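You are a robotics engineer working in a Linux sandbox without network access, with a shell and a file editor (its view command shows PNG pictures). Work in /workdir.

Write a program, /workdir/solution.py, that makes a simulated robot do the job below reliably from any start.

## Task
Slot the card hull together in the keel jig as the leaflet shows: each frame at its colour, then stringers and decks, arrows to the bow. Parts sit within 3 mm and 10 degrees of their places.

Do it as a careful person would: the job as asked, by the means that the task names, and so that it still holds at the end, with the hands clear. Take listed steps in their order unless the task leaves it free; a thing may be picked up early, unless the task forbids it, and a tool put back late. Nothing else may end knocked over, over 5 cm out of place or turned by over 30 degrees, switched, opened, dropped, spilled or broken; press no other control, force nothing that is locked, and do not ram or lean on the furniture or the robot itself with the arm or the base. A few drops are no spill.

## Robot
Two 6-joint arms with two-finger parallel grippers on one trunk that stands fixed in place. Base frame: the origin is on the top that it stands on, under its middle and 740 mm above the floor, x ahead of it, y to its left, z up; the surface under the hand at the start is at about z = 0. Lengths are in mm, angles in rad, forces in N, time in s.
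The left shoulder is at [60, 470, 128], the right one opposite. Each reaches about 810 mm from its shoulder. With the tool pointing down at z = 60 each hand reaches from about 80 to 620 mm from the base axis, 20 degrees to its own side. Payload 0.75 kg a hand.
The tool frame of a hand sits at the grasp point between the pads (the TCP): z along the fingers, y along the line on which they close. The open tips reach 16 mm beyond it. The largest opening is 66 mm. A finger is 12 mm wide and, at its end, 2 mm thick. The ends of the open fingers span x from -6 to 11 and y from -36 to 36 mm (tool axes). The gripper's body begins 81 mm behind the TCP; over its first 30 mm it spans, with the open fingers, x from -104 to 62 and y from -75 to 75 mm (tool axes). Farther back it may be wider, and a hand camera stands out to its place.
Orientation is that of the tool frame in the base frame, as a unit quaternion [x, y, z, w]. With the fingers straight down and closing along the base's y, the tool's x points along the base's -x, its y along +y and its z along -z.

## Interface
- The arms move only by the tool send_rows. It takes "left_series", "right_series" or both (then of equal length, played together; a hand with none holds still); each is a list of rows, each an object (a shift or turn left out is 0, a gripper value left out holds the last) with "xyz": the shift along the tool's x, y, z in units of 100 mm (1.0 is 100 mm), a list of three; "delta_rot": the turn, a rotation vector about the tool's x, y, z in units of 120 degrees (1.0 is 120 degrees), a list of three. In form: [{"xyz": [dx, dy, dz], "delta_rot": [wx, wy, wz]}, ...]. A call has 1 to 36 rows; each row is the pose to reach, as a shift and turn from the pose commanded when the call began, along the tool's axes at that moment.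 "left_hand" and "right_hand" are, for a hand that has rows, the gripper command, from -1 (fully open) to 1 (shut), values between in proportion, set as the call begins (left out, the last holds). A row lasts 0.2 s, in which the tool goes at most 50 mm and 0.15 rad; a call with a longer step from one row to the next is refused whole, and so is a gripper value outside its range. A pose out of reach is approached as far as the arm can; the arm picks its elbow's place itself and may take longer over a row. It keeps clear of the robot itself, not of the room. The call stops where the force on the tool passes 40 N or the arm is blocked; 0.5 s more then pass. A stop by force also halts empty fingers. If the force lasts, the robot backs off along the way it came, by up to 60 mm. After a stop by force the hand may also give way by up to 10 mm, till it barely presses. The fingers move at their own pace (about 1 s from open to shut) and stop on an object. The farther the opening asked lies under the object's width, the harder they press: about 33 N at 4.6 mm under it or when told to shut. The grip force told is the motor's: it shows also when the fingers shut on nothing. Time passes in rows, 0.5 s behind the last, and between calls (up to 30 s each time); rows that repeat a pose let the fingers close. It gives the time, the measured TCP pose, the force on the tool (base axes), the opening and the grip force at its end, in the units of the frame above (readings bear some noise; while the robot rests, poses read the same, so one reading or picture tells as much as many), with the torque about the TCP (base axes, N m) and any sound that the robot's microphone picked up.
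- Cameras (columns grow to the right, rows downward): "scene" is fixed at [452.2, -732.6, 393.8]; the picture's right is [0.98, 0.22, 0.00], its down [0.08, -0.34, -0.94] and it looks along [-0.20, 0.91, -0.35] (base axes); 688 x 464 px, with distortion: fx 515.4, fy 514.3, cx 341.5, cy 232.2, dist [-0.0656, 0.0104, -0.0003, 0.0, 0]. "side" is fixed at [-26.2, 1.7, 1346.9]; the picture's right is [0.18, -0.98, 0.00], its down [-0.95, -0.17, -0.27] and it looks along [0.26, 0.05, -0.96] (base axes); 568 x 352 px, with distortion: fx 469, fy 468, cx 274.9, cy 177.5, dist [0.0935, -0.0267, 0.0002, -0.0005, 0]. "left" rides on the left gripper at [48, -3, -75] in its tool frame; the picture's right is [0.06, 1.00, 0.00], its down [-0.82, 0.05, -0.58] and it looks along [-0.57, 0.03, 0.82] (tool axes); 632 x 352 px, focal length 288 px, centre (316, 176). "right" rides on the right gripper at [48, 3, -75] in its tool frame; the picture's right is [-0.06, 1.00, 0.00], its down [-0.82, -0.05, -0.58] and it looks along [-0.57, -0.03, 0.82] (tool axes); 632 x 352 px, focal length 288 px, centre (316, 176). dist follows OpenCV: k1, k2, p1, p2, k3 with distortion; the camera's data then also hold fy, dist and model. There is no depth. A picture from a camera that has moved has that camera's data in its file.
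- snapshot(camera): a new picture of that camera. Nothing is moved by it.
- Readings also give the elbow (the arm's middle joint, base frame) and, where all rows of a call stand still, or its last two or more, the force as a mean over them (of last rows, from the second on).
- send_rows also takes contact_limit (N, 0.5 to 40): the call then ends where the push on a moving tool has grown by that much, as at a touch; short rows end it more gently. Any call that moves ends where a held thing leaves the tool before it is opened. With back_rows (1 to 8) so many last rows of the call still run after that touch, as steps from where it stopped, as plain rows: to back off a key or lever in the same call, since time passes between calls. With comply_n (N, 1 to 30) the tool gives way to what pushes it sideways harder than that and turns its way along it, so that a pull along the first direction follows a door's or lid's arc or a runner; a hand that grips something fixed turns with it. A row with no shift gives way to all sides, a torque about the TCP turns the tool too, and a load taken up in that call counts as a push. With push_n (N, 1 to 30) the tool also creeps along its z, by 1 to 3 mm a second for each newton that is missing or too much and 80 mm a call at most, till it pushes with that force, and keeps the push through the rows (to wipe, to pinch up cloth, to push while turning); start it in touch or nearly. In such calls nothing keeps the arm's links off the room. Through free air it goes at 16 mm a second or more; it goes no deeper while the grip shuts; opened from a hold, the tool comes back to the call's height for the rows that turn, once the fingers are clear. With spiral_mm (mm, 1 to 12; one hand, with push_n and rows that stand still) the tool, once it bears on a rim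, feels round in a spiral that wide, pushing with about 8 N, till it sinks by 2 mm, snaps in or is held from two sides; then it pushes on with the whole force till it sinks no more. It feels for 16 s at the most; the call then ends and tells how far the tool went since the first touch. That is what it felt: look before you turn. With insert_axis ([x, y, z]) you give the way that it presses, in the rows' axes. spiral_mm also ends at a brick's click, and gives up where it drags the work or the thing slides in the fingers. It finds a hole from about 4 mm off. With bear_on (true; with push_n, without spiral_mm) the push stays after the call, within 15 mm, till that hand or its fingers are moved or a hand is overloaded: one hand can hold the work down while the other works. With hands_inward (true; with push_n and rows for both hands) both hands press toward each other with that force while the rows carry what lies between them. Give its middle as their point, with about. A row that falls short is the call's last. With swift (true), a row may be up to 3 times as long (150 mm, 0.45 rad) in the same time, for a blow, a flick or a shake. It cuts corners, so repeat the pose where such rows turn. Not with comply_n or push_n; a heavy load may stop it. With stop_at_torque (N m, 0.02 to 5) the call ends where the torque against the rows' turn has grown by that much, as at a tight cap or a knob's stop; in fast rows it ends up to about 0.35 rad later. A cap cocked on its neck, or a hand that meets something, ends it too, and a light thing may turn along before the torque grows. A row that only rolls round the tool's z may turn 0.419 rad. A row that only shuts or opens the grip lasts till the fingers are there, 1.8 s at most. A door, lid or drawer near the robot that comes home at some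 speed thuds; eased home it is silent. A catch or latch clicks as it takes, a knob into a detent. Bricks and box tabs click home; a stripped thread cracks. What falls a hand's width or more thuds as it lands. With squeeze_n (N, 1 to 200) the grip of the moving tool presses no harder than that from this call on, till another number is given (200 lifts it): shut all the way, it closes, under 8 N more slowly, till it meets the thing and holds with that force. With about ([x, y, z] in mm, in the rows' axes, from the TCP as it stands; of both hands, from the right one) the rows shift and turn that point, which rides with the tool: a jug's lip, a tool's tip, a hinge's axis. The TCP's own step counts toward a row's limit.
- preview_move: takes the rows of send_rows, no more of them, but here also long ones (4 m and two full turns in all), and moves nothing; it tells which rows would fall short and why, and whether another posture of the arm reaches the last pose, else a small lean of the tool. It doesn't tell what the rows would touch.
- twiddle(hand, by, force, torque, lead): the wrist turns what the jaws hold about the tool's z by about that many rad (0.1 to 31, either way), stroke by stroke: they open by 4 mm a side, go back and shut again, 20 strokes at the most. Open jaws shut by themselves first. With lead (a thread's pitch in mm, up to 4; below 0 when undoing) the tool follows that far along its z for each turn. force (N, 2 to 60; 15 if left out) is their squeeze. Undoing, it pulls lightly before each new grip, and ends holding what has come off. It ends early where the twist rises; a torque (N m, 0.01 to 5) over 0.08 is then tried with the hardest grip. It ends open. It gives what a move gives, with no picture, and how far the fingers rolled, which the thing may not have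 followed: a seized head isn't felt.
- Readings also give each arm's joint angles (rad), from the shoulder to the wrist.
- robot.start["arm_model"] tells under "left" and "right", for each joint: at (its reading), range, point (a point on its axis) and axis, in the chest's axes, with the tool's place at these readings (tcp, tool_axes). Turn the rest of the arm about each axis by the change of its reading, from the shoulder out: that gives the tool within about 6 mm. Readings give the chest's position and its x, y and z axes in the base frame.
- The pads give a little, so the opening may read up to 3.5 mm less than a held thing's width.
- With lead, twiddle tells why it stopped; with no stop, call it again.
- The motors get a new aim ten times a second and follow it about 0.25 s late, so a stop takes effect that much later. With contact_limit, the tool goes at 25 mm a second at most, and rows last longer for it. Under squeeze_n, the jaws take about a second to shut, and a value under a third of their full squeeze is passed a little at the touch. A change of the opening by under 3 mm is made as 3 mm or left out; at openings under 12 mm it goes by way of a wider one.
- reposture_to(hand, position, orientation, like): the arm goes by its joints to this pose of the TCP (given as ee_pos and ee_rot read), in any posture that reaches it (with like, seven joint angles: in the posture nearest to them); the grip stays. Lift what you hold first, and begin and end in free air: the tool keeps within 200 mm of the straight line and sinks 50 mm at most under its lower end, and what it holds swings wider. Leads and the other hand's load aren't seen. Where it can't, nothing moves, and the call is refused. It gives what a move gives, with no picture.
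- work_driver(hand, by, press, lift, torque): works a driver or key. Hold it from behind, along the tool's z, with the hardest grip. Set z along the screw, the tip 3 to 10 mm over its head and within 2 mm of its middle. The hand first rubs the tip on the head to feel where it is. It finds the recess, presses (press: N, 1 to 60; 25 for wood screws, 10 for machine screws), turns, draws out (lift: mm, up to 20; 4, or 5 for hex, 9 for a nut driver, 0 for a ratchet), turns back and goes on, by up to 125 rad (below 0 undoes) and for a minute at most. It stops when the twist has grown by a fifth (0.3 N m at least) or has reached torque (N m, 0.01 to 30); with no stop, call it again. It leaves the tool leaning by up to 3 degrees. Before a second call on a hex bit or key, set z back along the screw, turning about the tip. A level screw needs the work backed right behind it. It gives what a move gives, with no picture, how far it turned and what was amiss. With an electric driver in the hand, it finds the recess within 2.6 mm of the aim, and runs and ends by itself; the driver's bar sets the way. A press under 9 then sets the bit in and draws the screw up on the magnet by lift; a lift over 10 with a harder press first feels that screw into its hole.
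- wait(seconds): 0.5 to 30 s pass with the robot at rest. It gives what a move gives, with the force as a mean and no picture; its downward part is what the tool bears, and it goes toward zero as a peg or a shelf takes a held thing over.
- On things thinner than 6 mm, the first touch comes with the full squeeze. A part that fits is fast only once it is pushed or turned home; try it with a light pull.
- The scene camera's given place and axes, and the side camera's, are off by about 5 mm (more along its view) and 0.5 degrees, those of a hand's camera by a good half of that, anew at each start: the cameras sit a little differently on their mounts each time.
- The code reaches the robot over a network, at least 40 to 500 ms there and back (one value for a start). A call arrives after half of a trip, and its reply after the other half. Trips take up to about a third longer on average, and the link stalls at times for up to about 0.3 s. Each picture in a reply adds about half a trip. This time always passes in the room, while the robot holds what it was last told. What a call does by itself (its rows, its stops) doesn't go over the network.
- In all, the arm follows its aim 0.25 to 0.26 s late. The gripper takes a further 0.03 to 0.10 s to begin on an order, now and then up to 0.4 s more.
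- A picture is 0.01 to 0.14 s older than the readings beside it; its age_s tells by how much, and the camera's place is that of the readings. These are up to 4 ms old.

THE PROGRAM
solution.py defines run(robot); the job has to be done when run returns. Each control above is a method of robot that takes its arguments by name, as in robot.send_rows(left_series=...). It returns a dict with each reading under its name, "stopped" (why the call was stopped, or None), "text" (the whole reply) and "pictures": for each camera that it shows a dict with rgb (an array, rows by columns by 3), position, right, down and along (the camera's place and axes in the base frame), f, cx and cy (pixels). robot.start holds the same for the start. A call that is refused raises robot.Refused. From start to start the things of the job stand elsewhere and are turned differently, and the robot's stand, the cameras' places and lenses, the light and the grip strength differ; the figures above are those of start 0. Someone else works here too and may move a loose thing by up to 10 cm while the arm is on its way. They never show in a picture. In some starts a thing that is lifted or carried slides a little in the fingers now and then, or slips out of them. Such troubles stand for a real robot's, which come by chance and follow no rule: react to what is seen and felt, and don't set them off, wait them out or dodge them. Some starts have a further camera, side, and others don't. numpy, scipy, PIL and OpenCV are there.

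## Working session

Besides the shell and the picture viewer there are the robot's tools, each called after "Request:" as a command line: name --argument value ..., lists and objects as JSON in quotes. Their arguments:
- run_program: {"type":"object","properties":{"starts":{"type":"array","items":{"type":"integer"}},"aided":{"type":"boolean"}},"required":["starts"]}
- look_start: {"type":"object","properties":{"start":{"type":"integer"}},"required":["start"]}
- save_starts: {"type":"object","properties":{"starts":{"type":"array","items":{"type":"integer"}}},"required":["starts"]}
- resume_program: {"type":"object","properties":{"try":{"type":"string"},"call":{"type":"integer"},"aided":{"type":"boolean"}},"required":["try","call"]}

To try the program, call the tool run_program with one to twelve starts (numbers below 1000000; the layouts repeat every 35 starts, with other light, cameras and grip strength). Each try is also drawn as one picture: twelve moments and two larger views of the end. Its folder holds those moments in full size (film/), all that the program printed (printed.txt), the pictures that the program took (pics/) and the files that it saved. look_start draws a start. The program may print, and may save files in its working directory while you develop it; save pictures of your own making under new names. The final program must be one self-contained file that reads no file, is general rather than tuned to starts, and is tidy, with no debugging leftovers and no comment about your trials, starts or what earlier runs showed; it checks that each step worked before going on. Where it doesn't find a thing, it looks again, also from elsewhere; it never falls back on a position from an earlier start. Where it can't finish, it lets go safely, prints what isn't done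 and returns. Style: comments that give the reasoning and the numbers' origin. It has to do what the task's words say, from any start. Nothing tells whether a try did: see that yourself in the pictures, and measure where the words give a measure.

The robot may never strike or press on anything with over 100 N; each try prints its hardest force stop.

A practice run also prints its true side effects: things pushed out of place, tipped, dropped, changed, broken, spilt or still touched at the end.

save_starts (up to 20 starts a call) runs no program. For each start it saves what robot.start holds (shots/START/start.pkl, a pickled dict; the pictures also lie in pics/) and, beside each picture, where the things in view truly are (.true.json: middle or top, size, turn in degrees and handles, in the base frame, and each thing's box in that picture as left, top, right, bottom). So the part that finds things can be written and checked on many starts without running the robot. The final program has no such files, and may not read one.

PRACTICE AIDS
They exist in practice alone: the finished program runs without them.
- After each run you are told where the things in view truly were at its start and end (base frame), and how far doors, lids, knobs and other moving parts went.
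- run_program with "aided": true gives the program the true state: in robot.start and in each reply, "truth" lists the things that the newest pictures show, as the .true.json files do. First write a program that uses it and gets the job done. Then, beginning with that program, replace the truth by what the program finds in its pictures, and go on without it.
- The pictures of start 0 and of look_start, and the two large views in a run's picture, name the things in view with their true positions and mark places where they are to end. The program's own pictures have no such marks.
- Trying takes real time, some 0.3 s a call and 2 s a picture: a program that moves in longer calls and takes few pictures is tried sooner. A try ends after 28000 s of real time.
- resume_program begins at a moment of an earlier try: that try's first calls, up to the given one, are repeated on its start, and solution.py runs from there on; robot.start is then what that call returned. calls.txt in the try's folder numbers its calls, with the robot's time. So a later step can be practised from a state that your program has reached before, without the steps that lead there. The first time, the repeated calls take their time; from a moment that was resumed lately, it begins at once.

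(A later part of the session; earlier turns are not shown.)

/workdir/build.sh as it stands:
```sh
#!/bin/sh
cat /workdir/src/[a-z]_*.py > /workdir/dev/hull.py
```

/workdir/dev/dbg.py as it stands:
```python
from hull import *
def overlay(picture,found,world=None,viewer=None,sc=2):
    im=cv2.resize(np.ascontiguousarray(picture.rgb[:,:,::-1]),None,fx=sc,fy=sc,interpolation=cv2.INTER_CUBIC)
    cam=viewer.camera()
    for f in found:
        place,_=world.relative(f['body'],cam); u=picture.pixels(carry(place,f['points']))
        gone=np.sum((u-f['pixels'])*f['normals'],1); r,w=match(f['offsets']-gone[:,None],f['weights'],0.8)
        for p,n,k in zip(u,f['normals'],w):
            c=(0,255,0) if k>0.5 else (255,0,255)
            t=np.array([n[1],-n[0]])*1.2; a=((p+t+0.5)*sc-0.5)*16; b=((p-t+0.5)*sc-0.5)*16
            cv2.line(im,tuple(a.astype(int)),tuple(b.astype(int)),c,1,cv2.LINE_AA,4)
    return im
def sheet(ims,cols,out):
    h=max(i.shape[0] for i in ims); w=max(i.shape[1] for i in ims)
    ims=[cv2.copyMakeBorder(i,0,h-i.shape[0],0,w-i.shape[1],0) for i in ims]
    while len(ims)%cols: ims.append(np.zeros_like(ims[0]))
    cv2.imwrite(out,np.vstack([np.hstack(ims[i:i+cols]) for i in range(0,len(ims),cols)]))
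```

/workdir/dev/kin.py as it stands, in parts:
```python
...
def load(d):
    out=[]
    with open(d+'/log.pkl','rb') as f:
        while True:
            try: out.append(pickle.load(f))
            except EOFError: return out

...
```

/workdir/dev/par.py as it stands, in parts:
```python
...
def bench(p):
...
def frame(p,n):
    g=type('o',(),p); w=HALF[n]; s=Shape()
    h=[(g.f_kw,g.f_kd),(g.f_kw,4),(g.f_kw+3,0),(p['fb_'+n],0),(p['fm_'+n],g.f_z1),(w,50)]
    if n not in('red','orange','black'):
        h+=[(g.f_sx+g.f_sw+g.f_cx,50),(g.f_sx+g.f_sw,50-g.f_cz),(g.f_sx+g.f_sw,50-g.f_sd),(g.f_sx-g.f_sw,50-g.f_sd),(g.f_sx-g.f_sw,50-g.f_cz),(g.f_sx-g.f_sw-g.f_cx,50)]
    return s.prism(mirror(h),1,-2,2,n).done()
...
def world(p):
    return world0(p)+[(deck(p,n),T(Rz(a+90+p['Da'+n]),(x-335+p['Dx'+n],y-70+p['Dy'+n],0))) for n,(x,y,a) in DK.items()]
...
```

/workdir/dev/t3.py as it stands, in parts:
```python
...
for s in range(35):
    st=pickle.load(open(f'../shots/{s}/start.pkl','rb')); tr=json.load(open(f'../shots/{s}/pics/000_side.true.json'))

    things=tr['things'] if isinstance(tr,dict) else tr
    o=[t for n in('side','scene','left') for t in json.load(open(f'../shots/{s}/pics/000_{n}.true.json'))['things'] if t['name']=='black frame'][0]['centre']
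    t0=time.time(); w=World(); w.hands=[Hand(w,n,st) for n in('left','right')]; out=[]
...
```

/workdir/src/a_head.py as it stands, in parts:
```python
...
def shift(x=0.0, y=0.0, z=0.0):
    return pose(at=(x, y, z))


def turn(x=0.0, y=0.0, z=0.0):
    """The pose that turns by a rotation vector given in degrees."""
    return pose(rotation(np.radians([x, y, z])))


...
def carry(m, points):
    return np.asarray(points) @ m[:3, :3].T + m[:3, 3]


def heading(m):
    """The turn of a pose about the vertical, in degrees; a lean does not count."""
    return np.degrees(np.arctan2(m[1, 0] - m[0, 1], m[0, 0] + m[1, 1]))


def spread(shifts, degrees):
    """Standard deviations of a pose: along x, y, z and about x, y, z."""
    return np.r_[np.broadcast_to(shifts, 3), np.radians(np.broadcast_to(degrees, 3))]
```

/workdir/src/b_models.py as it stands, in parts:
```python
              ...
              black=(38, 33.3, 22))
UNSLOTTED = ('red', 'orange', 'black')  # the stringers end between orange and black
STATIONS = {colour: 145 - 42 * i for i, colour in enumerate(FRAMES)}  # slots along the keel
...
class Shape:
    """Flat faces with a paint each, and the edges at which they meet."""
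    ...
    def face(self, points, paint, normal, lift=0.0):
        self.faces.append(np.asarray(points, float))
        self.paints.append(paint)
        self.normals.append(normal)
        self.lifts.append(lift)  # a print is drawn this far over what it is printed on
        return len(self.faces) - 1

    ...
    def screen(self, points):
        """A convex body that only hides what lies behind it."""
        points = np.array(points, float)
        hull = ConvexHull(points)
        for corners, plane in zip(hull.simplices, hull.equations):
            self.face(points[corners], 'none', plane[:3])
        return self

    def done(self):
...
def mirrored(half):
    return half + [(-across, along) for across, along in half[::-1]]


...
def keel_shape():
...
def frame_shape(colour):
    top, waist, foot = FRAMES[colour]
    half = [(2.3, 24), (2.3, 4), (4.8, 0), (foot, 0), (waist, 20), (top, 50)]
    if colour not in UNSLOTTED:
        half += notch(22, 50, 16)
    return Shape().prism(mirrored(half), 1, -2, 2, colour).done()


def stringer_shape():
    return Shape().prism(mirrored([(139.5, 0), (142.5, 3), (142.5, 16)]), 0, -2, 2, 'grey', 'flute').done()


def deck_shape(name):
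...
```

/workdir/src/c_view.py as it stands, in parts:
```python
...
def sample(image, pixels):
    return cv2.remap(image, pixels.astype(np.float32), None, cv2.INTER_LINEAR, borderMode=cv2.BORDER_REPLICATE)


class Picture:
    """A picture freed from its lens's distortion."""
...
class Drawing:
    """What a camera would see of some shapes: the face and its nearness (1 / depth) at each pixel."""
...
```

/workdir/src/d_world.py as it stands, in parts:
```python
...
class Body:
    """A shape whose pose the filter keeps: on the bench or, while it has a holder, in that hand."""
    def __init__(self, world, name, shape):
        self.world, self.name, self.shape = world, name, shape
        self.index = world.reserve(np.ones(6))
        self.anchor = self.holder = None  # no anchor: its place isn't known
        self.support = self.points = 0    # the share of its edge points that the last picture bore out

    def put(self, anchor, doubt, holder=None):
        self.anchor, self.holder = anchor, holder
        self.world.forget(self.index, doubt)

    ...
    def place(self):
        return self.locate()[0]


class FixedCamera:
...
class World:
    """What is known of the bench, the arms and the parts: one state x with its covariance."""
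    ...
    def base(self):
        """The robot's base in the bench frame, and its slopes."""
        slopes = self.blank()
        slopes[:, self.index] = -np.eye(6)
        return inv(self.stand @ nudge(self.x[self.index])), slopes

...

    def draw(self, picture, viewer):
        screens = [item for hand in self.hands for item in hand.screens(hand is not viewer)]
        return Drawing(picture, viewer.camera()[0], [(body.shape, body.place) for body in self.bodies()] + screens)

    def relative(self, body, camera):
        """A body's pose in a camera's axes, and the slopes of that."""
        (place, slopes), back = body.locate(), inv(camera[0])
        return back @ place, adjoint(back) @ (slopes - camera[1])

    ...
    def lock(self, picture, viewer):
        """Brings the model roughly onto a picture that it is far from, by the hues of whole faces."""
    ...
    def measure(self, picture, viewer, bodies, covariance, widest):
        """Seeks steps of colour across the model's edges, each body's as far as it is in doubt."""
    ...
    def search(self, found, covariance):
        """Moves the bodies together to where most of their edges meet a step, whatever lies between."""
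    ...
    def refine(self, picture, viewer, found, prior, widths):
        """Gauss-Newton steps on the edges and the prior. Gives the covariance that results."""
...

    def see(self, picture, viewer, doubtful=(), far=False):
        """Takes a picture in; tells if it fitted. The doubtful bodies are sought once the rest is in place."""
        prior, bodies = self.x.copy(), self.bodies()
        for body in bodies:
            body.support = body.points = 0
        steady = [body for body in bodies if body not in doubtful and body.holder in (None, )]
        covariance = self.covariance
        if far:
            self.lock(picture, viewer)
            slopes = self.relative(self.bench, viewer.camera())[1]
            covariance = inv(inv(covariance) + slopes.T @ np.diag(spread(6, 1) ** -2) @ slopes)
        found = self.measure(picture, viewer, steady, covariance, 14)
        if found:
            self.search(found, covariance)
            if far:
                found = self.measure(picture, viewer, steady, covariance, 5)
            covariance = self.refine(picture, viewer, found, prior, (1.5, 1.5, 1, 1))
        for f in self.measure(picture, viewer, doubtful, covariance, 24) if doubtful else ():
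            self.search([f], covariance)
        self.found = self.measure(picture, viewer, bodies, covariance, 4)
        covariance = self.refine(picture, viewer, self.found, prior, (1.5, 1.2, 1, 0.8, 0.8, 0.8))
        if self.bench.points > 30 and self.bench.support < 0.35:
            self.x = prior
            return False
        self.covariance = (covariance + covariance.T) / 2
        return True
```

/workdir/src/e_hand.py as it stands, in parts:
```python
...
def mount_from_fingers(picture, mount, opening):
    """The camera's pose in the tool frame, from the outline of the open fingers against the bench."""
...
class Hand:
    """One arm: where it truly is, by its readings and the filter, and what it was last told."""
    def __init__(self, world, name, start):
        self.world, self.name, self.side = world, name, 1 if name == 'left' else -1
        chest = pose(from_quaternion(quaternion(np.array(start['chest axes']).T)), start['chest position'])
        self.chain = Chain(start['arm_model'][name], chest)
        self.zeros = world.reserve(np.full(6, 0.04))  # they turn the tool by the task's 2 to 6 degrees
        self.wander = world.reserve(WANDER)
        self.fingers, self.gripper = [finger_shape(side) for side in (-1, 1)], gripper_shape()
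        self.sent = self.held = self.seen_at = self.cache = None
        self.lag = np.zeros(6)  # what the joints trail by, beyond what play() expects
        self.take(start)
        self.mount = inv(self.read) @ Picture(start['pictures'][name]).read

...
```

```bash
cd /workdir; cat > src/h_find.py <<'E'


# ---------------------------------------------------------------- finding parts by colour

def tinted(picture, drawing):
    """The picture's hues, less the light's and the camera's cast, as the bench's known paints show it."""
    known = np.isin(drawing.paints, ('mat', 'wood', 'block'))[drawing.face]
    if known.sum() < 500:
        return picture.hues
    return picture.hues - np.median(picture.hues[known] - drawing.hues[drawing.face[known]], 0).astype(np.float32)


def unlike(hues, paint):
    """The squared distance of hues from a paint. Light and shade may change the brightness threefold."""
    wanted = np.log(np.array(PAINT[paint]) + 10.0) @ HUES.T
    return np.sum(((hues - wanted) / (1.0 + 0.3 * norm(wanted[1:])) / (0.8, 0.14, 0.16)) ** 2, -1)


def rack_colours(world, views):
    """The frames' colours along the rack, from pictures of it: each colour is given out once."""
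    shapes, seen = [frame_shape(colour) for colour in ('red', 'blue')], [[] for _ in RACK_SLOTS]
    for picture, viewer in views:
        # What a slot shows with the narrowest frames in the rack as well as with the widest is its own frame.
        drawings = [world.draw(picture, viewer, [(shape, slot) for slot in RACK_SLOTS]) for shape in shapes]
        hues = tinted(picture, drawings[1])
        for k, pixels in enumerate(seen):
            own = np.all([drawing.owner[drawing.face] == len(world.bodies()) + k for drawing in drawings], 0)
            pixels.append(hues[cv2.erode(own.astype(np.uint8), np.ones((3, 3))) > 0])
    seen = [np.vstack(pixels) for pixels in seen]
    if min(map(len, seen)) < 20:
        return None
    costs = [[np.log1p(unlike(pixels, colour)).mean() for colour in FRAMES] for pixels in seen]
    return [list(FRAMES)[k] for k in linear_sum_assignment(costs)[1]]


def probes(shape, random):
    """Points on a part's largest upper face that should show its paint, and points round it that shouldn't."""
    upper = [k for k, normal in enumerate(shape.normals) if normal[2] > 0.9]
    outlines = {k: shape.faces[k][:, :2].astype(np.float32) for k in upper}
    top = max(upper, key=lambda k: cv2.contourArea(outlines[k]))
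    points = random.uniform(outlines[top].min(0) - 9, outlines[top].max(0) + 9, (1200, 2))
    depth = {k: np.array([cv2.pointPolygonTest(outlines[k], tuple(p), True) for p in points]) for k in upper}
    bare = np.all([(depth[k] < -2) | (k == top) for k in upper], 0)
    points = np.c_[points, np.full(len(points), shape.faces[top][0, 2])]
    return shape.paints[top], points[bare & (depth[top] > 0.7)][:60], points[(depth[top] < -2) & (depth[top] > -9)][:60]


def spot(world, picture, viewer, part, within):
    """The likeliest pose of a part that stands or lies the right way up, and its score from 0 to 1.

    within(points) tells which places on the bench come into question.
    """
    random, camera = world.random, viewer.camera()[0]
    paint, inside, outside = probes(part.shape, random)
    drawing = world.draw(picture, viewer, without=part)
    like = np.exp(-0.5 * unlike(tinted(picture, drawing), paint)).astype(np.float32)
    hidden = drawing.owner[drawing.face] > 0
    hidden[[0, -1]] = hidden[:, [0, -1]] = True
    layers = np.dstack([like * ~hidden, np.where(hidden, 0.5, like)]).astype(np.float32)
    # Each first guess lays some point of the part on a pixel of its colour, turned any way.
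    rows, columns = np.nonzero(layers[..., 0] > 0.25)
    rays = np.c_[(np.c_[columns, rows] - picture.centre) / picture.focal, np.ones(len(rows))] @ camera[:3, :3].T
    spots = camera[:3, 3] + rays * ((part.rest + inside[0, 2] - camera[2, 3]) / np.minimum(rays[:, 2], -1e-3))[:, None]
    spots = spots[within(spots)]
    if len(spots) < 20:
        return None, 0.0
    spots = spots[np.unique(np.round(spots / 3), axis=0, return_index=True)[1]] @ (1, 1j, 0)
    points = np.vstack([inside, outside]) @ (1, 1j, 0)  # places in the plane are complex numbers here
    yaw = random.uniform(-np.pi, np.pi, 5000)
    at = random.choice(spots, len(yaw)) - np.exp(1j * yaw) * random.choice(points[:len(inside)], len(yaw))
    for size in (6, 4, 3, 2, 1.5, 1, 0):
        flat = at[:, None] + np.exp(1j * yaw)[:, None] * points
        laid = np.dstack([flat.real, flat.imag, np.full(flat.shape, part.rest + inside[0, 2])])
        seen = sample(layers, picture.pixels(carry(inv(camera), laid)))
        score = seen[:, :len(inside), 0].mean(1) - seen[:, len(inside):, 1].mean(1)
        best = np.argsort(-score)[:60]
        noise = random.normal(size=(3, 15 * len(best))) * size * (np.arange(15 * len(best)) >= len(best))
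        at, yaw = np.tile(at[best], 15) + noise[0] + 1j * noise[1], np.tile(yaw[best], 15) + noise[2] / np.abs(points).max()
    return shift(at[0].real, at[0].imag, part.rest) @ turn(z=np.degrees(yaw[0])), score.max()
E
python3 - <<'E'
p='/workdir/src/d_world.py'; s=open(p).read()
s=s.replace('''    def draw(self, picture, viewer):
        screens = [item for hand in self.hands for item in hand.screens(hand is not viewer)]
        return Drawing(picture, viewer.camera()[0], [(body.shape, body.place) for body in self.bodies()] + screens)
''','''    def screens(self, viewer):
        return [item for hand in self.hands for item in hand.screens(hand is not viewer)]

    def draw(self, picture, viewer, extra=(), without=None):
        items = [(body.shape, body.place) for body in self.bodies() if body is not without]
        return Drawing(picture, viewer.camera()[0], items + list(extra) + self.screens(viewer))
''')
s=s.replace('''        screens = [item for hand in self.hands for item in hand.screens(hand is not viewer)]
        free = (Drawing(picture, camera[0], screens).face < 0)''','''        free = (Drawing(picture, camera[0], self.screens(viewer)).face < 0)''')
s=s.replace("body.holder in (None, )]","body.holder is None]")
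old=s[s.index("    def see(self"):]
new='''    def fit(self, picture, viewer, doubtful, far):
        """Moves the state onto a picture, and gives the covariance that goes with it."""
        prior, bodies, covariance = self.x.copy(), self.bodies(), self.covariance
        for body in bodies:
            body.support = body.points = 0
        steady = [body for body in bodies if body not in doubtful and body.holder is None]
        if far:
            self.lock(picture, viewer)
            slopes = self.relative(self.bench, viewer.camera())[1]
            covariance = inv(inv(covariance) + slopes.T @ np.diag(spread(6, 1) ** -2) @ slopes)
        if found := self.measure(picture, viewer, steady, covariance, 14):
            self.search(found, covariance)
            if far:
                found = self.measure(picture, viewer, steady, covariance, 5)
            covariance = self.refine(picture, viewer, found, prior, (1.5, 1.5, 1, 1))
        # The doubtful bodies are sought one by one, once the rest is in place.
        for f in self.measure(picture, viewer, doubtful, covariance, 24) if doubtful else ():
            self.search([f], covariance)
        found = self.measure(picture, viewer, bodies, covariance, 4)
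        return self.refine(picture, viewer, found, prior, (1.5, 1.2, 1, 0.8, 0.8, 0.8))

    def see(self, picture, viewer, doubtful=(), far=False):
        """Takes a picture in, and tells if it fitted.

        A true fit bears out 55 to 80 % of the bench's edges and a false one under half, so a poor fit is
        tried again from farther off and the best is kept.
        """
        prior, fits = self.x.copy(), []
        for attempt in range(4):
            self.x = prior.copy()
            covariance = self.fit(picture, viewer, doubtful, far or attempt > 1)
            fits.append((self.bench.support, self.x, covariance, [(b.support, b.points) for b in self.bodies()]))
            if self.bench.support > 0.55:
                break
        support, x, covariance, tallies = max(fits, key=lambda fit: fit[0])
        for body, tally in zip(self.bodies(), tallies):
            body.support, body.points = tally
        if support < 0.35:
            self.x = prior
            return False
        self.x, self.covariance = x, (covariance + covariance.T) / 2
        return True
'''
s=s.replace(old,new)
s=s.replace("        self.support = self.points = 0    # the share","        self.rest = 0.0                   # the height of what it lies on before it is set in\n        self.support = self.points = 0    # the share")
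open(p,'w').write(s)
p='/workdir/dev/dbg.py'; s=open(p).read()
s=s.replace("def overlay(picture,found,world=None,viewer=None,sc=2):\n","def overlay(picture,world,viewer,sc=2):\n    found=world.measure(picture,viewer,world.bodies(),world.covariance,3)\n")
open(p,'w').write(s)
E
./build.sh; cat > dev/t4.py <<'E'
from dbg import *; import pickle,json,time,sys
np.set_printoptions(suppress=True,linewidth=220,precision=1)
def truth(s):
    T={}
    for n in('side','scene','left','right'):
        for t in json.load(open(f'../shots/{s}/pics/000_{n}.true.json'))['things']: T[t['name']]=t
    return T
W={}
for s in range(int(sys.argv[1]),int(sys.argv[2])):
    st=pickle.load(open(f'../shots/{s}/start.pkl','rb')); T=truth(s); o=np.array(T['black frame']['centre'])
    w=World(); w.hands=[Hand(w,n,st) for n in('left','right')]
    for h in w.hands: h.mount=mount_from_fingers(Picture(st['pictures'][h.name]),h.mount,h.opening)[0]
    blank=Shape().screen([(x,y,z) for x,z in mirrored([(25,0),(46,50)]) for y in(-2,2)]).done()
    for sl in RACK_SLOTS:
        b=Body(w,'f',blank); b.put(sl,spread(.1,.1)); w.parts.append(b)
    b=Body(w,'keel',keel_shape()); b.put(KEEL_REST,spread(1,.5)); w.parts.append(b)
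    V=[(p:=Picture(st['pictures']['scene']),FixedCamera(w,p))]+[(Picture(st['pictures'][h.name]),h) for h in w.hands]
    sup=[]
    for p,v in V: w.see(p,v,far=True); sup.append(round(w.bench.support,2))
    for b in w.parts[:9]: b.anchor=None
    c=rack_colours(w,V[1:])
    for col,sl in zip(c or [],RACK_SLOTS):
        b=Body(w,col,frame_shape(col)); b.put(sl,spread(.3,1)); w.parts.append(b)
    print(s,sup,c=='blue yellow pink red black green purple orange teal'.split() or c)
    B=w.base()[0]
    for d in DECKS:
        b=Body(w,d,deck_shape(d)); t=T.get(d+' deck'); out=''
        for p,v in V:
            t0=time.time(); m,sc=spot(w,p,v,b,lambda P:(np.abs(carry(inv(B),P)[:,:2]-(270,80))<(280,470)).all(1))
            if m is None: out+='  -'+' '*24; continue
            e=(m[:2,3]+o[:2]-t['centre'][:2]); a=(heading(m)-t['yaw']-90+180)%360-180
            out+=f'  {sc:5.2f} {e[0]:5.0f} {e[1]:5.0f} {a:5.0f} '+('!' if norm(e)>25 and sc>0.25 else ' ')
        print(f'   {d:7}',out,round(time.time()-t0,2))
E
cd dev; (python3 t4.py 0 18 > /tmp/a.txt & python3 t4.py 18 35 > /tmp/b.txt; wait); cat /tmp/a.txt /tmp/b.txt
```

```text
0 [np.float64(0.7), np.float64(0.66), np.float64(0.68)] True
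   bow        0.21    -1    -0     2    -                           0.09     0     2    -0   0.1
   fore       0.34  -275   -90    72 !   0.37   -15    -3     2     0.20   -77  -691  -103   0.13
   middle     0.62    -1    -2  -177    -                          -                         0.05
   stern      0.35  -128  -268   105 !   0.22   254   117   -47     0.15   223  -599    54   0.12
1 [np.float64(0.68), np.float64(0.65), np.float64(0.72)] True
   bow        0.13    -3    -0    -3    -                           0.10   -44    15    93   0.12
   fore       0.51    55  -737   -49 !   0.49     1     3     6     0.50    32  -756   101 ! 0.21
   middle     0.74    -0    -2   175    -                          -                         0.05
   stern      0.47  -141  -281    79 !   0.26   214    65   -30 !   0.27   249  -676   106 ! 0.13
2 [np.float64(0.65), np.float64(0.6), np.float64(0.66)] True
   bow        0.19    -0    -2    -2    -                           0.10    63   -39  -107   0.11
   fore       0.46  -294  -112   -88 !   0.10    -6  -334   175     0.19  -127  -763   103   0.11
   middle     0.50    -1    -7    -3    -                          -                         0.06
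   stern      0.42     0    -6  -175     0.26   285  -239    97 !   0.18   170  -694   150   0.17
3 [np.float64(0.71), np.float64(0.66), np.float64(0.66)] True
   bow        0.13     2     5     3    -                           0.21     1    -0    -1   0.09
   fore       0.49   -60  -772    97 !   0.51    -1     1  -168     0.28   164  -467  -175 ! 0.17
   middle     0.69     1    -4   179    -                          -                         0.04
   stern      0.39    -3    -3   170     0.27   235    25    41 !   0.20   201  -715  -144   0.14
4 [np.float64(0.69), np.float64(0.67), np.float64(0.66)] True
   bow        0.15    -1     2     5    -                           0.00    79    29    61   0.11
   fore       0.28  -228     6    -5 !   0.35   -38    16  -174 !   0.23   199  -462  -157   0.15
   middle     0.58    -1    -0     3    -                          -                         0.04
   stern      0.53    -0    -2  -172     0.27   167     9  -151 !   0.16   274  -366  -160   0.17
5 [np.float64(0.7), np.float64(0.65), np.float64(0.64)] True
   bow        0.17    -4     2     0    -                           0.11    -1     1    -0   0.18
   fore       0.51   156  -416  -169 !   0.27   210  -212   -40 !   0.31   203  -546   108 ! 0.12
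   middle     0.65     1     1    -7    -                          -                         0.04
   stern      0.50    -1    -1    -1     0.24   420  -112   -90     0.23   214  -681   -92   0.18
6 [np.float64(0.67), np.float64(0.68), np.float64(0.68)] True
   bow        0.14    -2    -2     3    -                           0.12     2    -4     2   0.11
   fore       0.35   223  -358   -24 !   0.46     3   -29    -1 !   0.33   208  -490     2 ! 0.13
   middle     0.62     1    -4   175    -                          -                         0.04
   stern      0.45    -4    -7   179     0.30   170    12   131 !   0.18   375  -487    41   0.3
7 [np.float64(0.7), np.float64(0.67), np.float64(0.7)] True
   bow        0.15     0    -2    -1    -                           0.10    23    -3    21   0.13
   fore       0.35   196  -320  -168 !   0.65     2     1    -1     0.29    17  -822    30 ! 0.12
   middle     0.64     0    -4     1    -                          -                         0.05
   stern      0.51     1    -1    -3     0.25   174   -30   -54     0.24   192  -830   -27   0.13
8 [np.float64(0.65), np.float64(0.69), np.float64(0.66)] True
   bow        0.22    -2    -2     1    -                           0.24    -2    -3     0   0.12
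   fore       0.45     1    -0    -0     0.59     2    -1     1     0.27   239  -537  -140 ! 0.18
   middle     0.65    -3    -1  -175    -                          -                         0.06
   stern      0.46    -0    -6  -172     0.27   264   174   -67 !   0.13   235  -664  -175   0.18
9 [np.float64(0.67), np.float64(0.62), np.float64(0.67)] True
   bow       -                          -                           0.10     0    -1    -1   0.11
   fore       0.49    -2     4  -170     0.35   306  -152   130 !   0.31   268  -495  -166 ! 0.21
   middle     0.74     0     2    -1    -                          -                         0.04
   stern      0.38   268  -574  -147 !   0.23   453   -84   115     0.21   421  -482  -158   0.19
10 [np.float64(0.69), np.float64(0.64), np.float64(0.68)] True
   bow       -                          -                           0.07    11   -38  -107   0.12
   fore       0.46    -8     8     0     0.65    -0     1    -1     0.29   227  -484   141 ! 0.14
   middle     0.63     1     1   174    -                          -                         0.1
   stern      0.39   -81  -285   169 !   0.26   271    31   114 !   0.22   478  -461  -161   0.22
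11 [np.float64(0.68), np.float64(0.7), np.float64(0.66)] True
   bow        0.16     2     0    -3     0.07   -18   -54   -99     0.16     2     4    -0   0.21
   fore       0.31  -186    -1   137 !   0.56   -38    -1    75 !   0.41    12  -749    99 ! 0.17
   middle     0.70     1    -1  -176    -                          -                         0.05
   stern      0.48     2     1     1     0.36   158     3   143 !   0.34   204  -753   -44 ! 0.14
12 [np.float64(0.72), np.float64(0.65), np.float64(0.69)] True
   bow        0.14    -4    -3    -6    -                           0.07    48     6   -39   0.14
   fore       0.55   228  -375    42 !   0.26   271  -124   -18 !   0.41    54  -802    59 ! 0.13
   middle     0.72    -4    -5    89    -                          -                         0.05
   stern      0.39    -1    -5    -0     0.26   541    54   -20 !   0.22   336  -563   -59   0.22
13 [np.float64(0.69), np.float64(0.66), np.float64(0.68)] True
   bow        0.10     2    -3     5    -                          -                         0.04
   fore       0.41   281  -328   -88 !   0.45   311  -140  -118 !   0.45   100  -821   -45 ! 0.19
   middle     0.70     3    -1  -177    -                          -                         0.09
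   stern      0.48     1    -1    -1     0.28   451   109   -85 !   0.28   248  -542    47 ! 0.14
14 [np.float64(0.7), np.float64(0.69), np.float64(0.69)] True
   bow        0.19     0    -2     2    -                           0.20    -2     1     2   0.17
   fore       0.53    -0    -1     1     0.40   130  -127  -130 !   0.31   120  -463    20 ! 0.19
   middle     0.73     1    -3    -1    -                          -                         0.05
   stern      0.53     1    -2     2     0.21   455   -96    12     0.25   254  -712   141   0.12
15 [np.float64(0.7), np.float64(0.66), np.float64(0.7)] True
   bow        0.12     1     4    -3    -                           0.05    24    15   131   0.13
   fore       0.61     1    -0     1     0.49     1     0     3     0.49    30  -824    78 ! 0.12
   middle     0.69     0     4   178    -                           0.39    43   -12   120 ! 0.15
   stern      0.47   222   110   120 !   0.32   227   124  -156 !   0.23   266  -671  -104   0.13
16 [np.float64(0.69), np.float64(0.62), np.float64(0.7)] True
   bow        0.11   -11     5    28    -                           0.29     0    -1     2   0.11
   fore       0.37   -41    56     8 !   0.68    -0    -1     0     0.30   181  -440   -38 ! 0.2
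   middle     0.76     1     0    -4    -                          -                         0.05
   stern      0.38   -87  -248   113 !   0.31   287    66  -129 !   0.18   473  -405   127   0.12
17 [np.float64(0.64), np.float64(0.66), np.float64(0.67)] True
   bow       -                          -                          -                         0.05
   fore       0.45    -1   -32    57 !   0.51    -7    -1   177     0.28   -60  -825   146 ! 0.19
   middle     0.64     3    -2    -0    -                          -                         0.04
   stern      0.48  -102  -269     7 !   0.20   330  -235    45     0.23   267  -653  -145   0.13
18 [np.float64(0.65), np.float64(0.7), np.float64(0.68)] True
   bow        0.12     7     2    -1    -                           0.19    -6    -5   -18   0.1
   fore       0.52     0     2     0     0.58    -1     1    -1     0.28   182  -353    74 ! 0.2
   middle     0.61     1    -1    89    -                          -                         0.08
   stern      0.46   -14     1  -100     0.24   397  -152   140     0.20   193  -724   -46   0.21
19 [np.float64(0.68), np.float64(0.68), np.float64(0.69)] True
   bow        0.12    -3     2     3    -                           0.11    -1    -1    -1   0.1
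   fore       0.38     0    12     2     0.31   155  -123    25 !   0.19  -141  -718    -2   0.12
   middle     0.62    -2     2    -2    -                          -                         0.04
   stern      0.48    -1    -5   177     0.21   362   -78   175     0.15    87  -669    90   0.21
20 [np.float64(0.67), np.float64(0.64), np.float64(0.71)] True
   bow        0.12    -4    -2     3    -                           0.08    33   -43   100   0.11
   fore       0.32     9    30    -3 !   0.72    -1     0     1     0.32   189  -396   101 ! 0.18
   middle     0.58     7    -0     8    -                          -                         0.04
   stern      0.55     1     0    -1     0.34   269    30   164 !   0.18   225  -670   -74   0.12
21 [np.float64(0.68), np.float64(0.66), np.float64(0.67)] True
   bow        0.19    -1     2     3    -                           0.17    -1    -3    -1   0.11
   fore       0.42  -269  -103   -72 !   0.30    14   -20    66     0.16    27  -803   111   0.11
   middle     0.47    -4     0    -2    -                          -                         0.04
   stern      0.39     2    -2    -1     0.31   287    93   160 !   0.27   290  -691    24 ! 0.12
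22 [np.float64(0.68), np.float64(0.68), np.float64(0.72)] True
   bow        0.16    69   -32  -179    -0.10   -27   171  -151     0.17    -3    -2     6   0.1
   fore       0.22  -206  -553    31     0.49     0     1     3     0.32    16  -779  -108 ! 0.1
   middle     0.78     0     0    -2    -                          -0.16   288   407   -46   0.13
   stern      0.38    -2    -5     3     0.30   188  -127   120 !   0.19   260  -508   125   0.1
23 [np.float64(0.65), np.float64(0.66), np.float64(0.72)] True
   bow        0.11     0    -1    -1    -                           0.09   -49    49  -112   0.11
   fore       0.38  -202   -99   103 !   0.40    18     5   179     0.27    31  -773   172 ! 0.18
   middle     0.76     0    -0   179    -                          -                         0.05
   stern      0.52    -4    -4   -20     0.21   244    63  -166     0.20   125  -637  -135   0.22
24 [np.float64(0.7), np.float64(0.67), np.float64(0.67)] True
   bow       -                          -                           0.10    28     4  -159   0.11
   fore       0.51  -288  -123   -68 !   0.41   251  -237    50 !   0.32   234  -589   -62 ! 0.16
   middle     0.74    -1     0     0    -                          -                         0.1
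   stern      0.38     4    11     3     0.24   531  -106   -54     0.19   510  -465  -168   0.18
25 [np.float64(0.68), np.float64(0.63), np.float64(0.7)] True
   bow        0.19     1    -2     3    -                           0.20    -0    -2    -1   0.24
   fore       0.61     1     0    -1     0.22   -55    28    31     0.28   137  -519   -43 ! 0.11
   middle     0.76     2     2    -6    -                          -                         0.09
   stern      0.50    -3    -6  -171     0.19   211  -247   -67     0.17   126  -718  -121   0.13
26 [np.float64(0.7), np.float64(0.72), np.float64(0.68)] True
   bow        0.20    -2     2     9    -                           0.15   -44    48   150   0.11
   fore       0.73    -2    -1     1     0.30   243  -103    50 !   0.30   225  -440    80 ! 0.17
   middle     0.73    -5    -2  -174    -                          -                         0.05
   stern      0.43    -0    -2    -1     0.18   558    65   113     0.21   331  -504   159   0.2
27 [np.float64(0.68), np.float64(0.66), np.float64(0.66)] True
   bow        0.23     2     1    -0    -                           0.20    -1    -0     0   0.12
   fore       0.38  -251    56    63 !   0.29   -58    -5  -171 !   0.15   -70  -611   -88   0.18
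   middle     0.74    -2    -1    -1    -                          -                         0.05
   stern      0.51    -0    -2     1     0.19   297  -213    17     0.18   218  -735  -130   0.2
28 [np.float64(0.7), np.float64(0.71), np.float64(0.64)] True
   bow        0.16    -0     0     0    -                          -                         0.04
   fore       0.63    -0    -4     3     0.38   332  -103  -170 !   0.29   333  -444    99 ! 0.23
   middle     0.68     0     2    -2    -                          -                         0.05
   stern      0.38   514  -359   -53 !   0.28   495    19    -4 !   0.22   512  -342    76   0.38
29 [np.float64(0.65), np.float64(0.64), np.float64(0.67)] True
   bow       -                          -                           0.14    -3     0    -3   0.1
   fore       0.58    -1    -1     1     0.64    -0     2    -1     0.32    59  -808   161 ! 0.22
   middle     0.69    -1     0  -179    -                          -                         0.05
   stern      0.44   212    16  -173 !   0.38   216    30   101 !   0.21   249  -739   107   0.12
30 [np.float64(0.69), np.float64(0.68), np.float64(0.7)] True
   bow        0.13    -1    -1     1     0.06   -16    64   101     0.07   -11    12    -5   0.12
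   fore       0.48   203  -344  -172 !   0.60     0     1    -2     0.50    34  -890    26 ! 0.17
   middle     0.67     1    -1    -2    -                          -                         0.04
   stern      0.39     4   -12  -178     0.26   252   178   -35 !   0.30   281  -681   164 ! 0.15
31 [np.float64(0.69), np.float64(0.66), np.float64(0.69)] True
   bow        0.19    -1     1     1    -                           0.11   -17    42    95   0.12
   fore       0.36   182  -140   101 !   0.30   -40     0   156 !   0.12   -87  -700   -37   0.13
   middle     0.67     0    -2  -178    -                          -                         0.04
   stern      0.43  -290  -352   -44 !   0.20   220  -287  -179     0.14   101  -797    83   0.27
32 [np.float64(0.69), np.float64(0.7), np.float64(0.68)] ['blue', 'orange', 'pink', 'red', 'black', 'green', 'purple', 'yellow', 'teal']
   bow        0.18    -4    -4     9     0.02    75   -27   137     0.19     1    -0     1   0.12
   fore       0.44   102  -356  -104 !   0.50   138  -153   -85 !   0.25   -74  -745    83   0.18
   middle     0.61     1     0    -2    -                          -                         0.05
   stern      0.46     2     6  -169     0.32   474  -113    11 !   0.19   436  -464  -154   0.17
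33 [np.float64(0.65), np.float64(0.66), np.float64(0.69)] True
   bow        0.18     3     2     1    -                           0.15   -10    28    54   0.12
   fore       0.50  -313   -87   -16 !   0.37   158  -169   -80 !   0.36   118  -524   -27 ! 0.12
   middle     0.76    -0    -1   178    -                          -                         0.05
   stern      0.48     6    -4     2     0.29   454   -85    13 !   0.23   249  -654   153   0.19
34 [np.float64(0.72), np.float64(0.68), np.float64(0.71)] True
   bow        0.19     1     0     2     0.08    28    27   -70     0.25    -1    -0    -1   0.12
   fore       0.52     0     1    -2     0.44    -3     1   166     0.58    -6  -829   -83 ! 0.22
   middle     0.53    -4     1    90    -                          -                         0.05
   stern      0.34   465  -274   -93 !   0.37   273   229   165 !   0.31   283  -591    94 ! 0.13
```

```bash
cd /workdir/dev; cat > t5.py <<'E'
from dbg import *; import pickle,json,time,sys
def truth(s):
    T={}
    for n in('side','scene','left','right'):
        for t in json.load(open(f'../shots/{s}/pics/000_{n}.true.json'))['things']: T[t['name']]=t
    return T
out=[]; WS={}
for s in range(int(sys.argv[1]),int(sys.argv[2])):
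    st=pickle.load(open(f'../shots/{s}/start.pkl','rb')); T=truth(s); o=np.array(T['black frame']['centre'])
    w=World(); w.hands=[Hand(w,n,st) for n in('left','right')]
    for h in w.hands: h.mount=mount_from_fingers(Picture(st['pictures'][h.name]),h.mount,h.opening)[0]
    for col,sl in zip('blue yellow pink red black green purple orange teal'.split(),RACK_SLOTS):
        b=Body(w,col,frame_shape(col)); b.put(sl,spread(.3,1)); w.parts.append(b)
    b=Body(w,'keel',keel_shape()); b.put(KEEL_REST,spread(1,.5)); w.parts.append(b)
    for r in STRINGER_RESTS:
        b=Body(w,'stringer',stringer_shape()); b.put(r,spread((.3,3,.1),(.1,1,.1))); w.parts.append(b)
    for d in DECKS:
        t=T.get(d+' deck')
        if t: b=Body(w,d,deck_shape(d)); b.put(shift(*(t['centre'][:2]-o[:2]))@turn(z=t['yaw']+90),spread((.5,.5,.01),(.01,.01,.5))); w.parts.append(b)
    V=[(p:=Picture(st['pictures'][n]),FixedCamera(w,p)) for n in('scene','side')]+[(Picture(st['pictures'][h.name]),h) for h in w.hands]
    for p,v in V: w.see(p,v,far=True)
    WS[s]=(w,V)
    for n,(p,v) in zip(('scene','side','left','right'),V):
        d=w.draw(p,v); P=d.paints[d.face]; O=d.owner[d.face]; rec={}
        for o_ in np.unique(O):
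            if o_<0 or o_>=len(w.bodies()): continue
            for paint in np.unique(P[O==o_]):
                m=cv2.erode(((O==o_)&(P==paint)).astype(np.uint8),np.ones((3,3)))>0
                if m.sum()>25: rec[(w.bodies()[o_].name,str(paint))]=np.median(p.smooth[m],0)
        out.append((s,n,rec))
pickle.dump(out,open(f'../g/col{sys.argv[1]}.pkl','wb')); pickle.dump(WS,open(f'../g/ws{sys.argv[1]}.pkl','wb'))
E
(python3 t5.py 0 18 & python3 t5.py 18 35; wait); python3 - <<'E'
from hull import *; import pickle
np.set_printoptions(suppress=True,linewidth=220,precision=2)
R=pickle.load(open('../g/col0.pkl','rb'))+pickle.load(open('../g/col18.pkl','rb'))
keys=sorted({k for _,_,r in R for k in r})
for off in (10,30):
  H=lambda c: np.log(np.array(c)+off)@HUES.T
  print('offset',off)
  for k in keys:
    if k[0]=='keel' and k[1]!='card': continue
    line=f'{k[0]:8} {k[1]:7} {H(PAINT[k[1]])}'
    for cams in (('scene',),('left','right')):
        v=[]
        for s,n,r in R:
            if n in cams and k in r and ('bench','mat') in r and ('bench','wood') in r:
                t=(H(r[('bench','mat')])-H(PAINT['mat'])+H(r[('bench','wood')])-H(PAINT['wood']))/2
                v.append(H(r[k])-t)
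        if v: line+=f' | {len(v):2} {np.round(np.exp(np.median(v,0)@HUES)-off)} {np.median(v,0)} {np.std(v,0)}'
    print(line)
E
```

```text
offset 10
bench    block   [8.75 0.17 0.49] | 35 [106.  80.  40.] [7.6  0.18 0.58] [0.13 0.01 0.02] | 70 [151. 118.  69.] [8.26 0.16 0.49] [0.2  0.01 0.02]
bench    mat     [ 7.85 -0.39  0.04] | 35 [ 64. 111.  77.] [ 7.83 -0.34  0.07] [0.06 0.01 0.01] | 70 [ 66. 115.  82.] [ 7.9  -0.35  0.04] [0.1  0.01 0.01]
bench    none    [ 8.53 -0.    0.  ] | 35 [187. 184. 151.] [9.02 0.01 0.16] [0.25 0.04 0.05] | 70 [243. 246. 210.] [ 9.51 -0.01  0.12] [0.16 0.01 0.02]
bench    steel   [9.2  0.02 0.05] | 51 [222. 223. 192.] [ 9.36 -0.    0.12] [0.26 0.02 0.03]
bench    table   [9.21 0.09 0.29] | 35 [129. 158. 130.] [ 8.66 -0.14  0.07] [0.16 0.05 0.07] | 70 [165. 182. 141.] [ 8.91 -0.07  0.16] [0.15 0.11 0.1 ]
bench    wood    [8.68 0.19 0.49] | 35 [193. 156.  94.] [8.7  0.14 0.47] [0.06 0.01 0.01] | 70 [188. 150.  87.] [8.63 0.15 0.49] [0.1  0.01 0.01]
black    black   [6.85 0.04 0.05] | 35 [23. 21. 17.] [5.89 0.05 0.15] [0.12 0.02 0.02] | 70 [20. 21. 17.] [ 5.86 -0.02  0.1 ] [0.33 0.06 0.05]
blue     blue    [ 7.73 -0.41 -0.9 ] | 35 [ 25.  55. 100.] [ 7.17 -0.44 -0.68] [0.17 0.01 0.02] | 68 [30. 56. 90.] [ 7.21 -0.35 -0.54] [0.72 0.05 0.09]
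bow      block   [8.75 0.17 0.49] | 35 [131.  96.  57.] [7.98 0.2  0.49] [0.32 0.06 0.08] | 35 [207. 179. 116.] [8.93 0.1  0.39] [0.63 0.08 0.06]
bow      none    [ 8.53 -0.    0.  ] | 24 [80. 50. 34.] [7.14 0.29 0.42] [0.26 0.15 0.09]
bow      red     [7.18 1.17 0.91] | 35 [210.  54.  38.] [7.75 0.88 0.74] [0.19 0.14 0.09] | 43 [227.  57.  41.] [7.86 0.89 0.73] [0.17 0.05 0.04]
fore     block   [8.75 0.17 0.49] | 31 [95. 80. 50.] [7.64 0.11 0.39] [0.26 0.02 0.03] | 27 [174. 152.  97.] [8.65 0.09 0.39] [0.38 0.02 0.02]
fore     card    [8.31 0.15 0.43] |  1 [104. 104.  77.] [8.05 0.   0.22] [0. 0. 0.] |  2 [80. 87. 70.] [ 7.77 -0.05  0.13] [0.35 0.01 0.03]
fore     none    [ 8.53 -0.    0.  ] | 20 [60. 67. 50.] [ 7.33 -0.07  0.16] [0.4  0.07 0.07]
fore     white   [9.41 0.02 0.05] | 35 [198. 206. 179.] [ 9.21 -0.03  0.09] [0.14 0.01 0.02] | 35 [242. 257. 229.] [ 9.58 -0.04  0.07] [0.17 0.02 0.02]
green    green   [ 7.48 -0.95 -0.22] | 35 [10. 52. 33.] [ 6.27 -0.81 -0.16] [0.15 0.04 0.03] | 69 [13. 59. 37.] [ 6.47 -0.79 -0.14] [0.56 0.05 0.03]
keel     card    [8.31 0.15 0.43] | 28 [96. 80. 48.] [7.64 0.11 0.42] [0.16 0.02 0.04] | 70 [103.  90.  55.] [7.8  0.09 0.4 ] [0.14 0.02 0.03]
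middle   block   [8.75 0.17 0.49] | 35 [114. 107.  62.] [8.   0.04 0.42] [0.49 0.03 0.03] |  1 [207. 177. 115.] [8.91 0.1  0.39] [0. 0. 0.]
middle   lawn    [ 7.94 -0.98 -0.2 ] | 35 [ 47. 175. 115.] [ 8.13 -0.84 -0.16] [0.11 0.03 0.02] |  1 [ 33. 148.  99.] [ 7.8  -0.92 -0.23] [0. 0. 0.]
middle   none    [ 8.53 -0.    0.  ] |  4 [20. 73. 40.] [ 6.78 -0.72 -0.01] [0.36 0.14 0.05] |  1 [39. 71. 48.] [ 7.13 -0.35  0.06] [0. 0. 0.]
orange   orange  [8.05 0.48 1.17] | 35 [104.  46.  10.] [6.79 0.5  1.11] [0.2  0.02 0.06] | 53 [162.  77.  23.] [7.57 0.48 1.07] [0.79 0.07 0.08]
pink     pink    [8.99 0.34 0.07] | 35 [131.  71.  70.] [7.93 0.39 0.23] [0.15 0.02 0.02] | 70 [121.  64.  65.] [7.79 0.41 0.22] [0.28 0.03 0.03]
purple   purple  [ 8.    0.46 -0.48] | 35 [43. 25. 49.] [ 6.71  0.29 -0.26] [0.16 0.03 0.02] | 65 [69. 43. 81.] [ 7.42  0.28 -0.28] [0.81 0.03 0.03]
red      red     [7.18 1.17 0.91] | 35 [97. 18. 11.] [6.38 0.96 0.76] [0.12 0.03 0.03] | 69 [83. 17. 11.] [6.28 0.87 0.7 ] [0.31 0.06 0.06]
stern    block   [8.75 0.17 0.49] | 35 [119.  97.  59.] [7.95 0.13 0.43] [0.26 0.05 0.13]
stern    slate   [ 8.6  -0.    0.03] | 35 [160. 166. 146.] [ 8.87 -0.03  0.08] [0.26 0.02 0.02] |  3 [147. 160. 148.] [ 8.81 -0.06  0.03] [0.01 0.02 0.03]
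stringer flute   [8.6  0.13 0.33] | 14 [114. 104.  75.] [8.08 0.06 0.28] [0.32 0.08 0.04] | 69 [148. 137. 100.] [8.52 0.05 0.26] [0.27 0.05 0.03]
stringer grey    [8.58 0.02 0.1 ] | 24 [ 98. 101.  81.] [ 8.02 -0.02  0.15] [0.18 0.01 0.02] | 70 [104. 111.  91.] [ 8.17 -0.04  0.12] [0.23 0.04 0.03]
teal     teal    [ 7.97 -0.96 -0.58] | 35 [21. 75. 65.] [ 7.04 -0.72 -0.31] [0.19 0.04 0.03] | 45 [28. 96. 84.] [ 7.41 -0.73 -0.33] [0.45 0.02 0.03]
yellow   yellow  [8.46 0.13 1.19] | 35 [124.  96.  14.] [7.36 0.16 1.31] [0.18 0.01 0.05] | 70 [119.  88.  13.] [7.26 0.2  1.29] [0.48 0.06 0.11]
offset 30
bench    block   [8.97 0.15 0.43] | 35 [107.  81.  41.] [8.02 0.15 0.45] [0.1  0.01 0.02] | 70 [151. 119.  69.] [8.54 0.14 0.41] [0.16 0.01 0.02]
bench    mat     [ 8.2  -0.32  0.04] | 35 [ 65. 111.  77.] [ 8.19 -0.28  0.07] [0.05 0.01 0.01] | 70 [ 68. 115.  82.] [ 8.24 -0.28  0.05] [0.08 0.01 0.01]
bench    none    [8.77 0.   0.  ] | 35 [187. 184. 152.] [9.21 0.01 0.14] [0.22 0.03 0.04] | 70 [241. 243. 206.] [ 9.63 -0.01  0.11] [0.14 0.01 0.02]
bench    steel   [9.37 0.02 0.05] | 51 [220. 221. 190.] [ 9.49 -0.    0.11] [0.24 0.02 0.03]
bench    table   [9.37 0.08 0.27] | 35 [128. 157. 129.] [ 8.87 -0.12  0.06] [0.14 0.05 0.06] | 70 [165. 182. 140.] [ 9.1  -0.06  0.14] [0.13 0.09 0.08]
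bench    wood    [8.9  0.17 0.43] | 35 [192. 155.  93.] [8.91 0.13 0.41] [0.05 0.01 0.01] | 70 [187. 150.  87.] [8.86 0.13 0.42] [0.08 0.01 0.01]
black    black   [7.41 0.03 0.04] | 35 [25. 23. 17.] [6.83 0.02 0.11] [0.09 0.01 0.01] | 70 [23. 24. 18.] [ 6.83 -0.01  0.08] [0.2  0.04 0.03]
blue     blue    [ 8.13 -0.3  -0.74] | 35 [26. 55. 98.] [ 7.69 -0.3  -0.5 ] [0.13 0.01 0.02] | 68 [32. 56. 94.] [ 7.74 -0.23 -0.43] [0.52 0.05 0.11]
bow      block   [8.97 0.15 0.43] | 35 [130.  96.  57.] [8.3  0.17 0.4 ] [0.26 0.05 0.06] | 35 [208. 179. 115.] [9.12 0.09 0.35] [0.52 0.05 0.03]
bow      none    [8.77 0.   0.  ] | 24 [82. 51. 34.] [7.66 0.23 0.32] [0.19 0.12 0.07]
bow      red     [7.76 0.95 0.7 ] | 35 [208.  54.  38.] [8.16 0.73 0.6 ] [0.16 0.12 0.07] | 43 [227.  58.  42.] [8.26 0.75 0.6 ] [0.14 0.04 0.03]
fore     block   [8.97 0.15 0.43] | 31 [95. 80. 49.] [8.03 0.09 0.32] [0.21 0.02 0.03] | 27 [171. 151.  96.] [8.86 0.07 0.34] [0.31 0.02 0.02]
fore     card    [8.58 0.13 0.37] |  1 [105. 105.  78.] [8.36 0.   0.18] [0. 0. 0.] |  2 [82. 90. 71.] [ 8.15 -0.05  0.11] [0.27 0.01 0.02]
fore     none    [8.77 0.   0.  ] | 20 [62. 70. 52.] [ 7.82 -0.06  0.12] [0.3  0.05 0.06]
fore     white   [9.55 0.01 0.04] | 35 [199. 206. 180.] [ 9.38 -0.02  0.08] [0.13 0.01 0.01] | 35 [235. 250. 223.] [ 9.67 -0.04  0.06] [0.14 0.02 0.02]
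green    green   [ 7.94 -0.73 -0.14] | 35 [11. 53. 33.] [ 7.09 -0.5  -0.06] [0.1  0.03 0.02] | 69 [15. 61. 38.] [ 7.24 -0.51 -0.05] [0.4  0.05 0.02]
keel     card    [8.58 0.13 0.37] | 28 [96. 81. 49.] [8.03 0.09 0.33] [0.12 0.02 0.04] | 70 [104.  91.  56.] [8.17 0.07 0.32] [0.11 0.02 0.03]
middle   block   [8.97 0.15 0.43] | 35 [113. 107.  62.] [8.32 0.03 0.34] [0.41 0.03 0.02] |  1 [204. 176. 114.] [9.1  0.09 0.34] [0. 0. 0.]
middle   lawn    [ 8.3  -0.79 -0.14] | 35 [ 48. 175. 115.] [ 8.46 -0.68 -0.12] [0.09 0.03 0.02] |  1 [ 35. 147.  98.] [ 8.2  -0.71 -0.15] [0. 0. 0.]
middle   none    [8.77 0.   0.  ] |  4 [21. 74. 41.] [ 7.41 -0.51  0.02] [0.27 0.08 0.03] |  1 [41. 72. 49.] [ 7.65 -0.25  0.06] [0. 0. 0.]
orange   orange  [8.42 0.42 0.94] | 35 [102.  46.  11.] [7.45 0.39 0.74] [0.14 0.03 0.06] | 53 [159.  83.  26.] [8.08 0.37 0.79] [0.59 0.04 0.06]
pink     pink    [9.18 0.31 0.06] | 35 [131.  72.  70.] [8.26 0.32 0.2 ] [0.13 0.02 0.02] | 70 [121.  66.  66.] [8.16 0.32 0.19] [0.22 0.02 0.02]
purple   purple  [ 8.33  0.37 -0.4 ] | 35 [45. 28. 50.] [ 7.36  0.18 -0.16] [0.12 0.02 0.02] | 65 [69. 45. 79.] [ 7.86  0.2  -0.19] [0.62 0.03 0.04]
red      red     [7.76 0.95 0.7 ] | 35 [97. 19. 12.] [7.2  0.67 0.52] [0.09 0.04 0.03] | 69 [86. 20. 13.] [7.18 0.59 0.46] [0.19 0.08 0.06]
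stern    block   [8.97 0.15 0.43] | 35 [119.  97.  59.] [8.28 0.11 0.36] [0.21 0.04 0.1 ]
stern    slate   [ 8.83 -0.    0.03] | 35 [160. 166. 146.] [ 9.06 -0.02  0.07] [0.22 0.02 0.02] |  3 [148. 160. 148.] [ 9.01 -0.05  0.02] [0.02 0.02 0.02]
stringer flute   [8.83 0.11 0.29] | 14 [114. 104.  75.] [8.38 0.05 0.23] [0.26 0.07 0.03] | 69 [147. 137. 100.] [8.76 0.04 0.23] [0.23 0.04 0.03]
stringer grey    [8.81 0.02 0.09] | 24 [ 98. 102.  81.] [ 8.34 -0.02  0.13] [0.14 0.01 0.01] | 70 [105. 111.  90.] [ 8.46 -0.03  0.11] [0.19 0.03 0.02]
teal     teal    [ 8.34 -0.76 -0.46] | 35 [23. 77. 66.] [ 7.62 -0.5  -0.2 ] [0.14 0.04 0.02] | 45 [31. 97. 85.] [ 7.91 -0.52 -0.22] [0.34 0.04 0.03]
yellow   yellow  [8.75 0.12 0.99] | 35 [123.  96.  15.] [7.89 0.14 0.92] [0.13 0.01 0.05] | 70 [122.  92.  16.] [7.88 0.16 0.9 ] [0.35 0.05 0.04]
```

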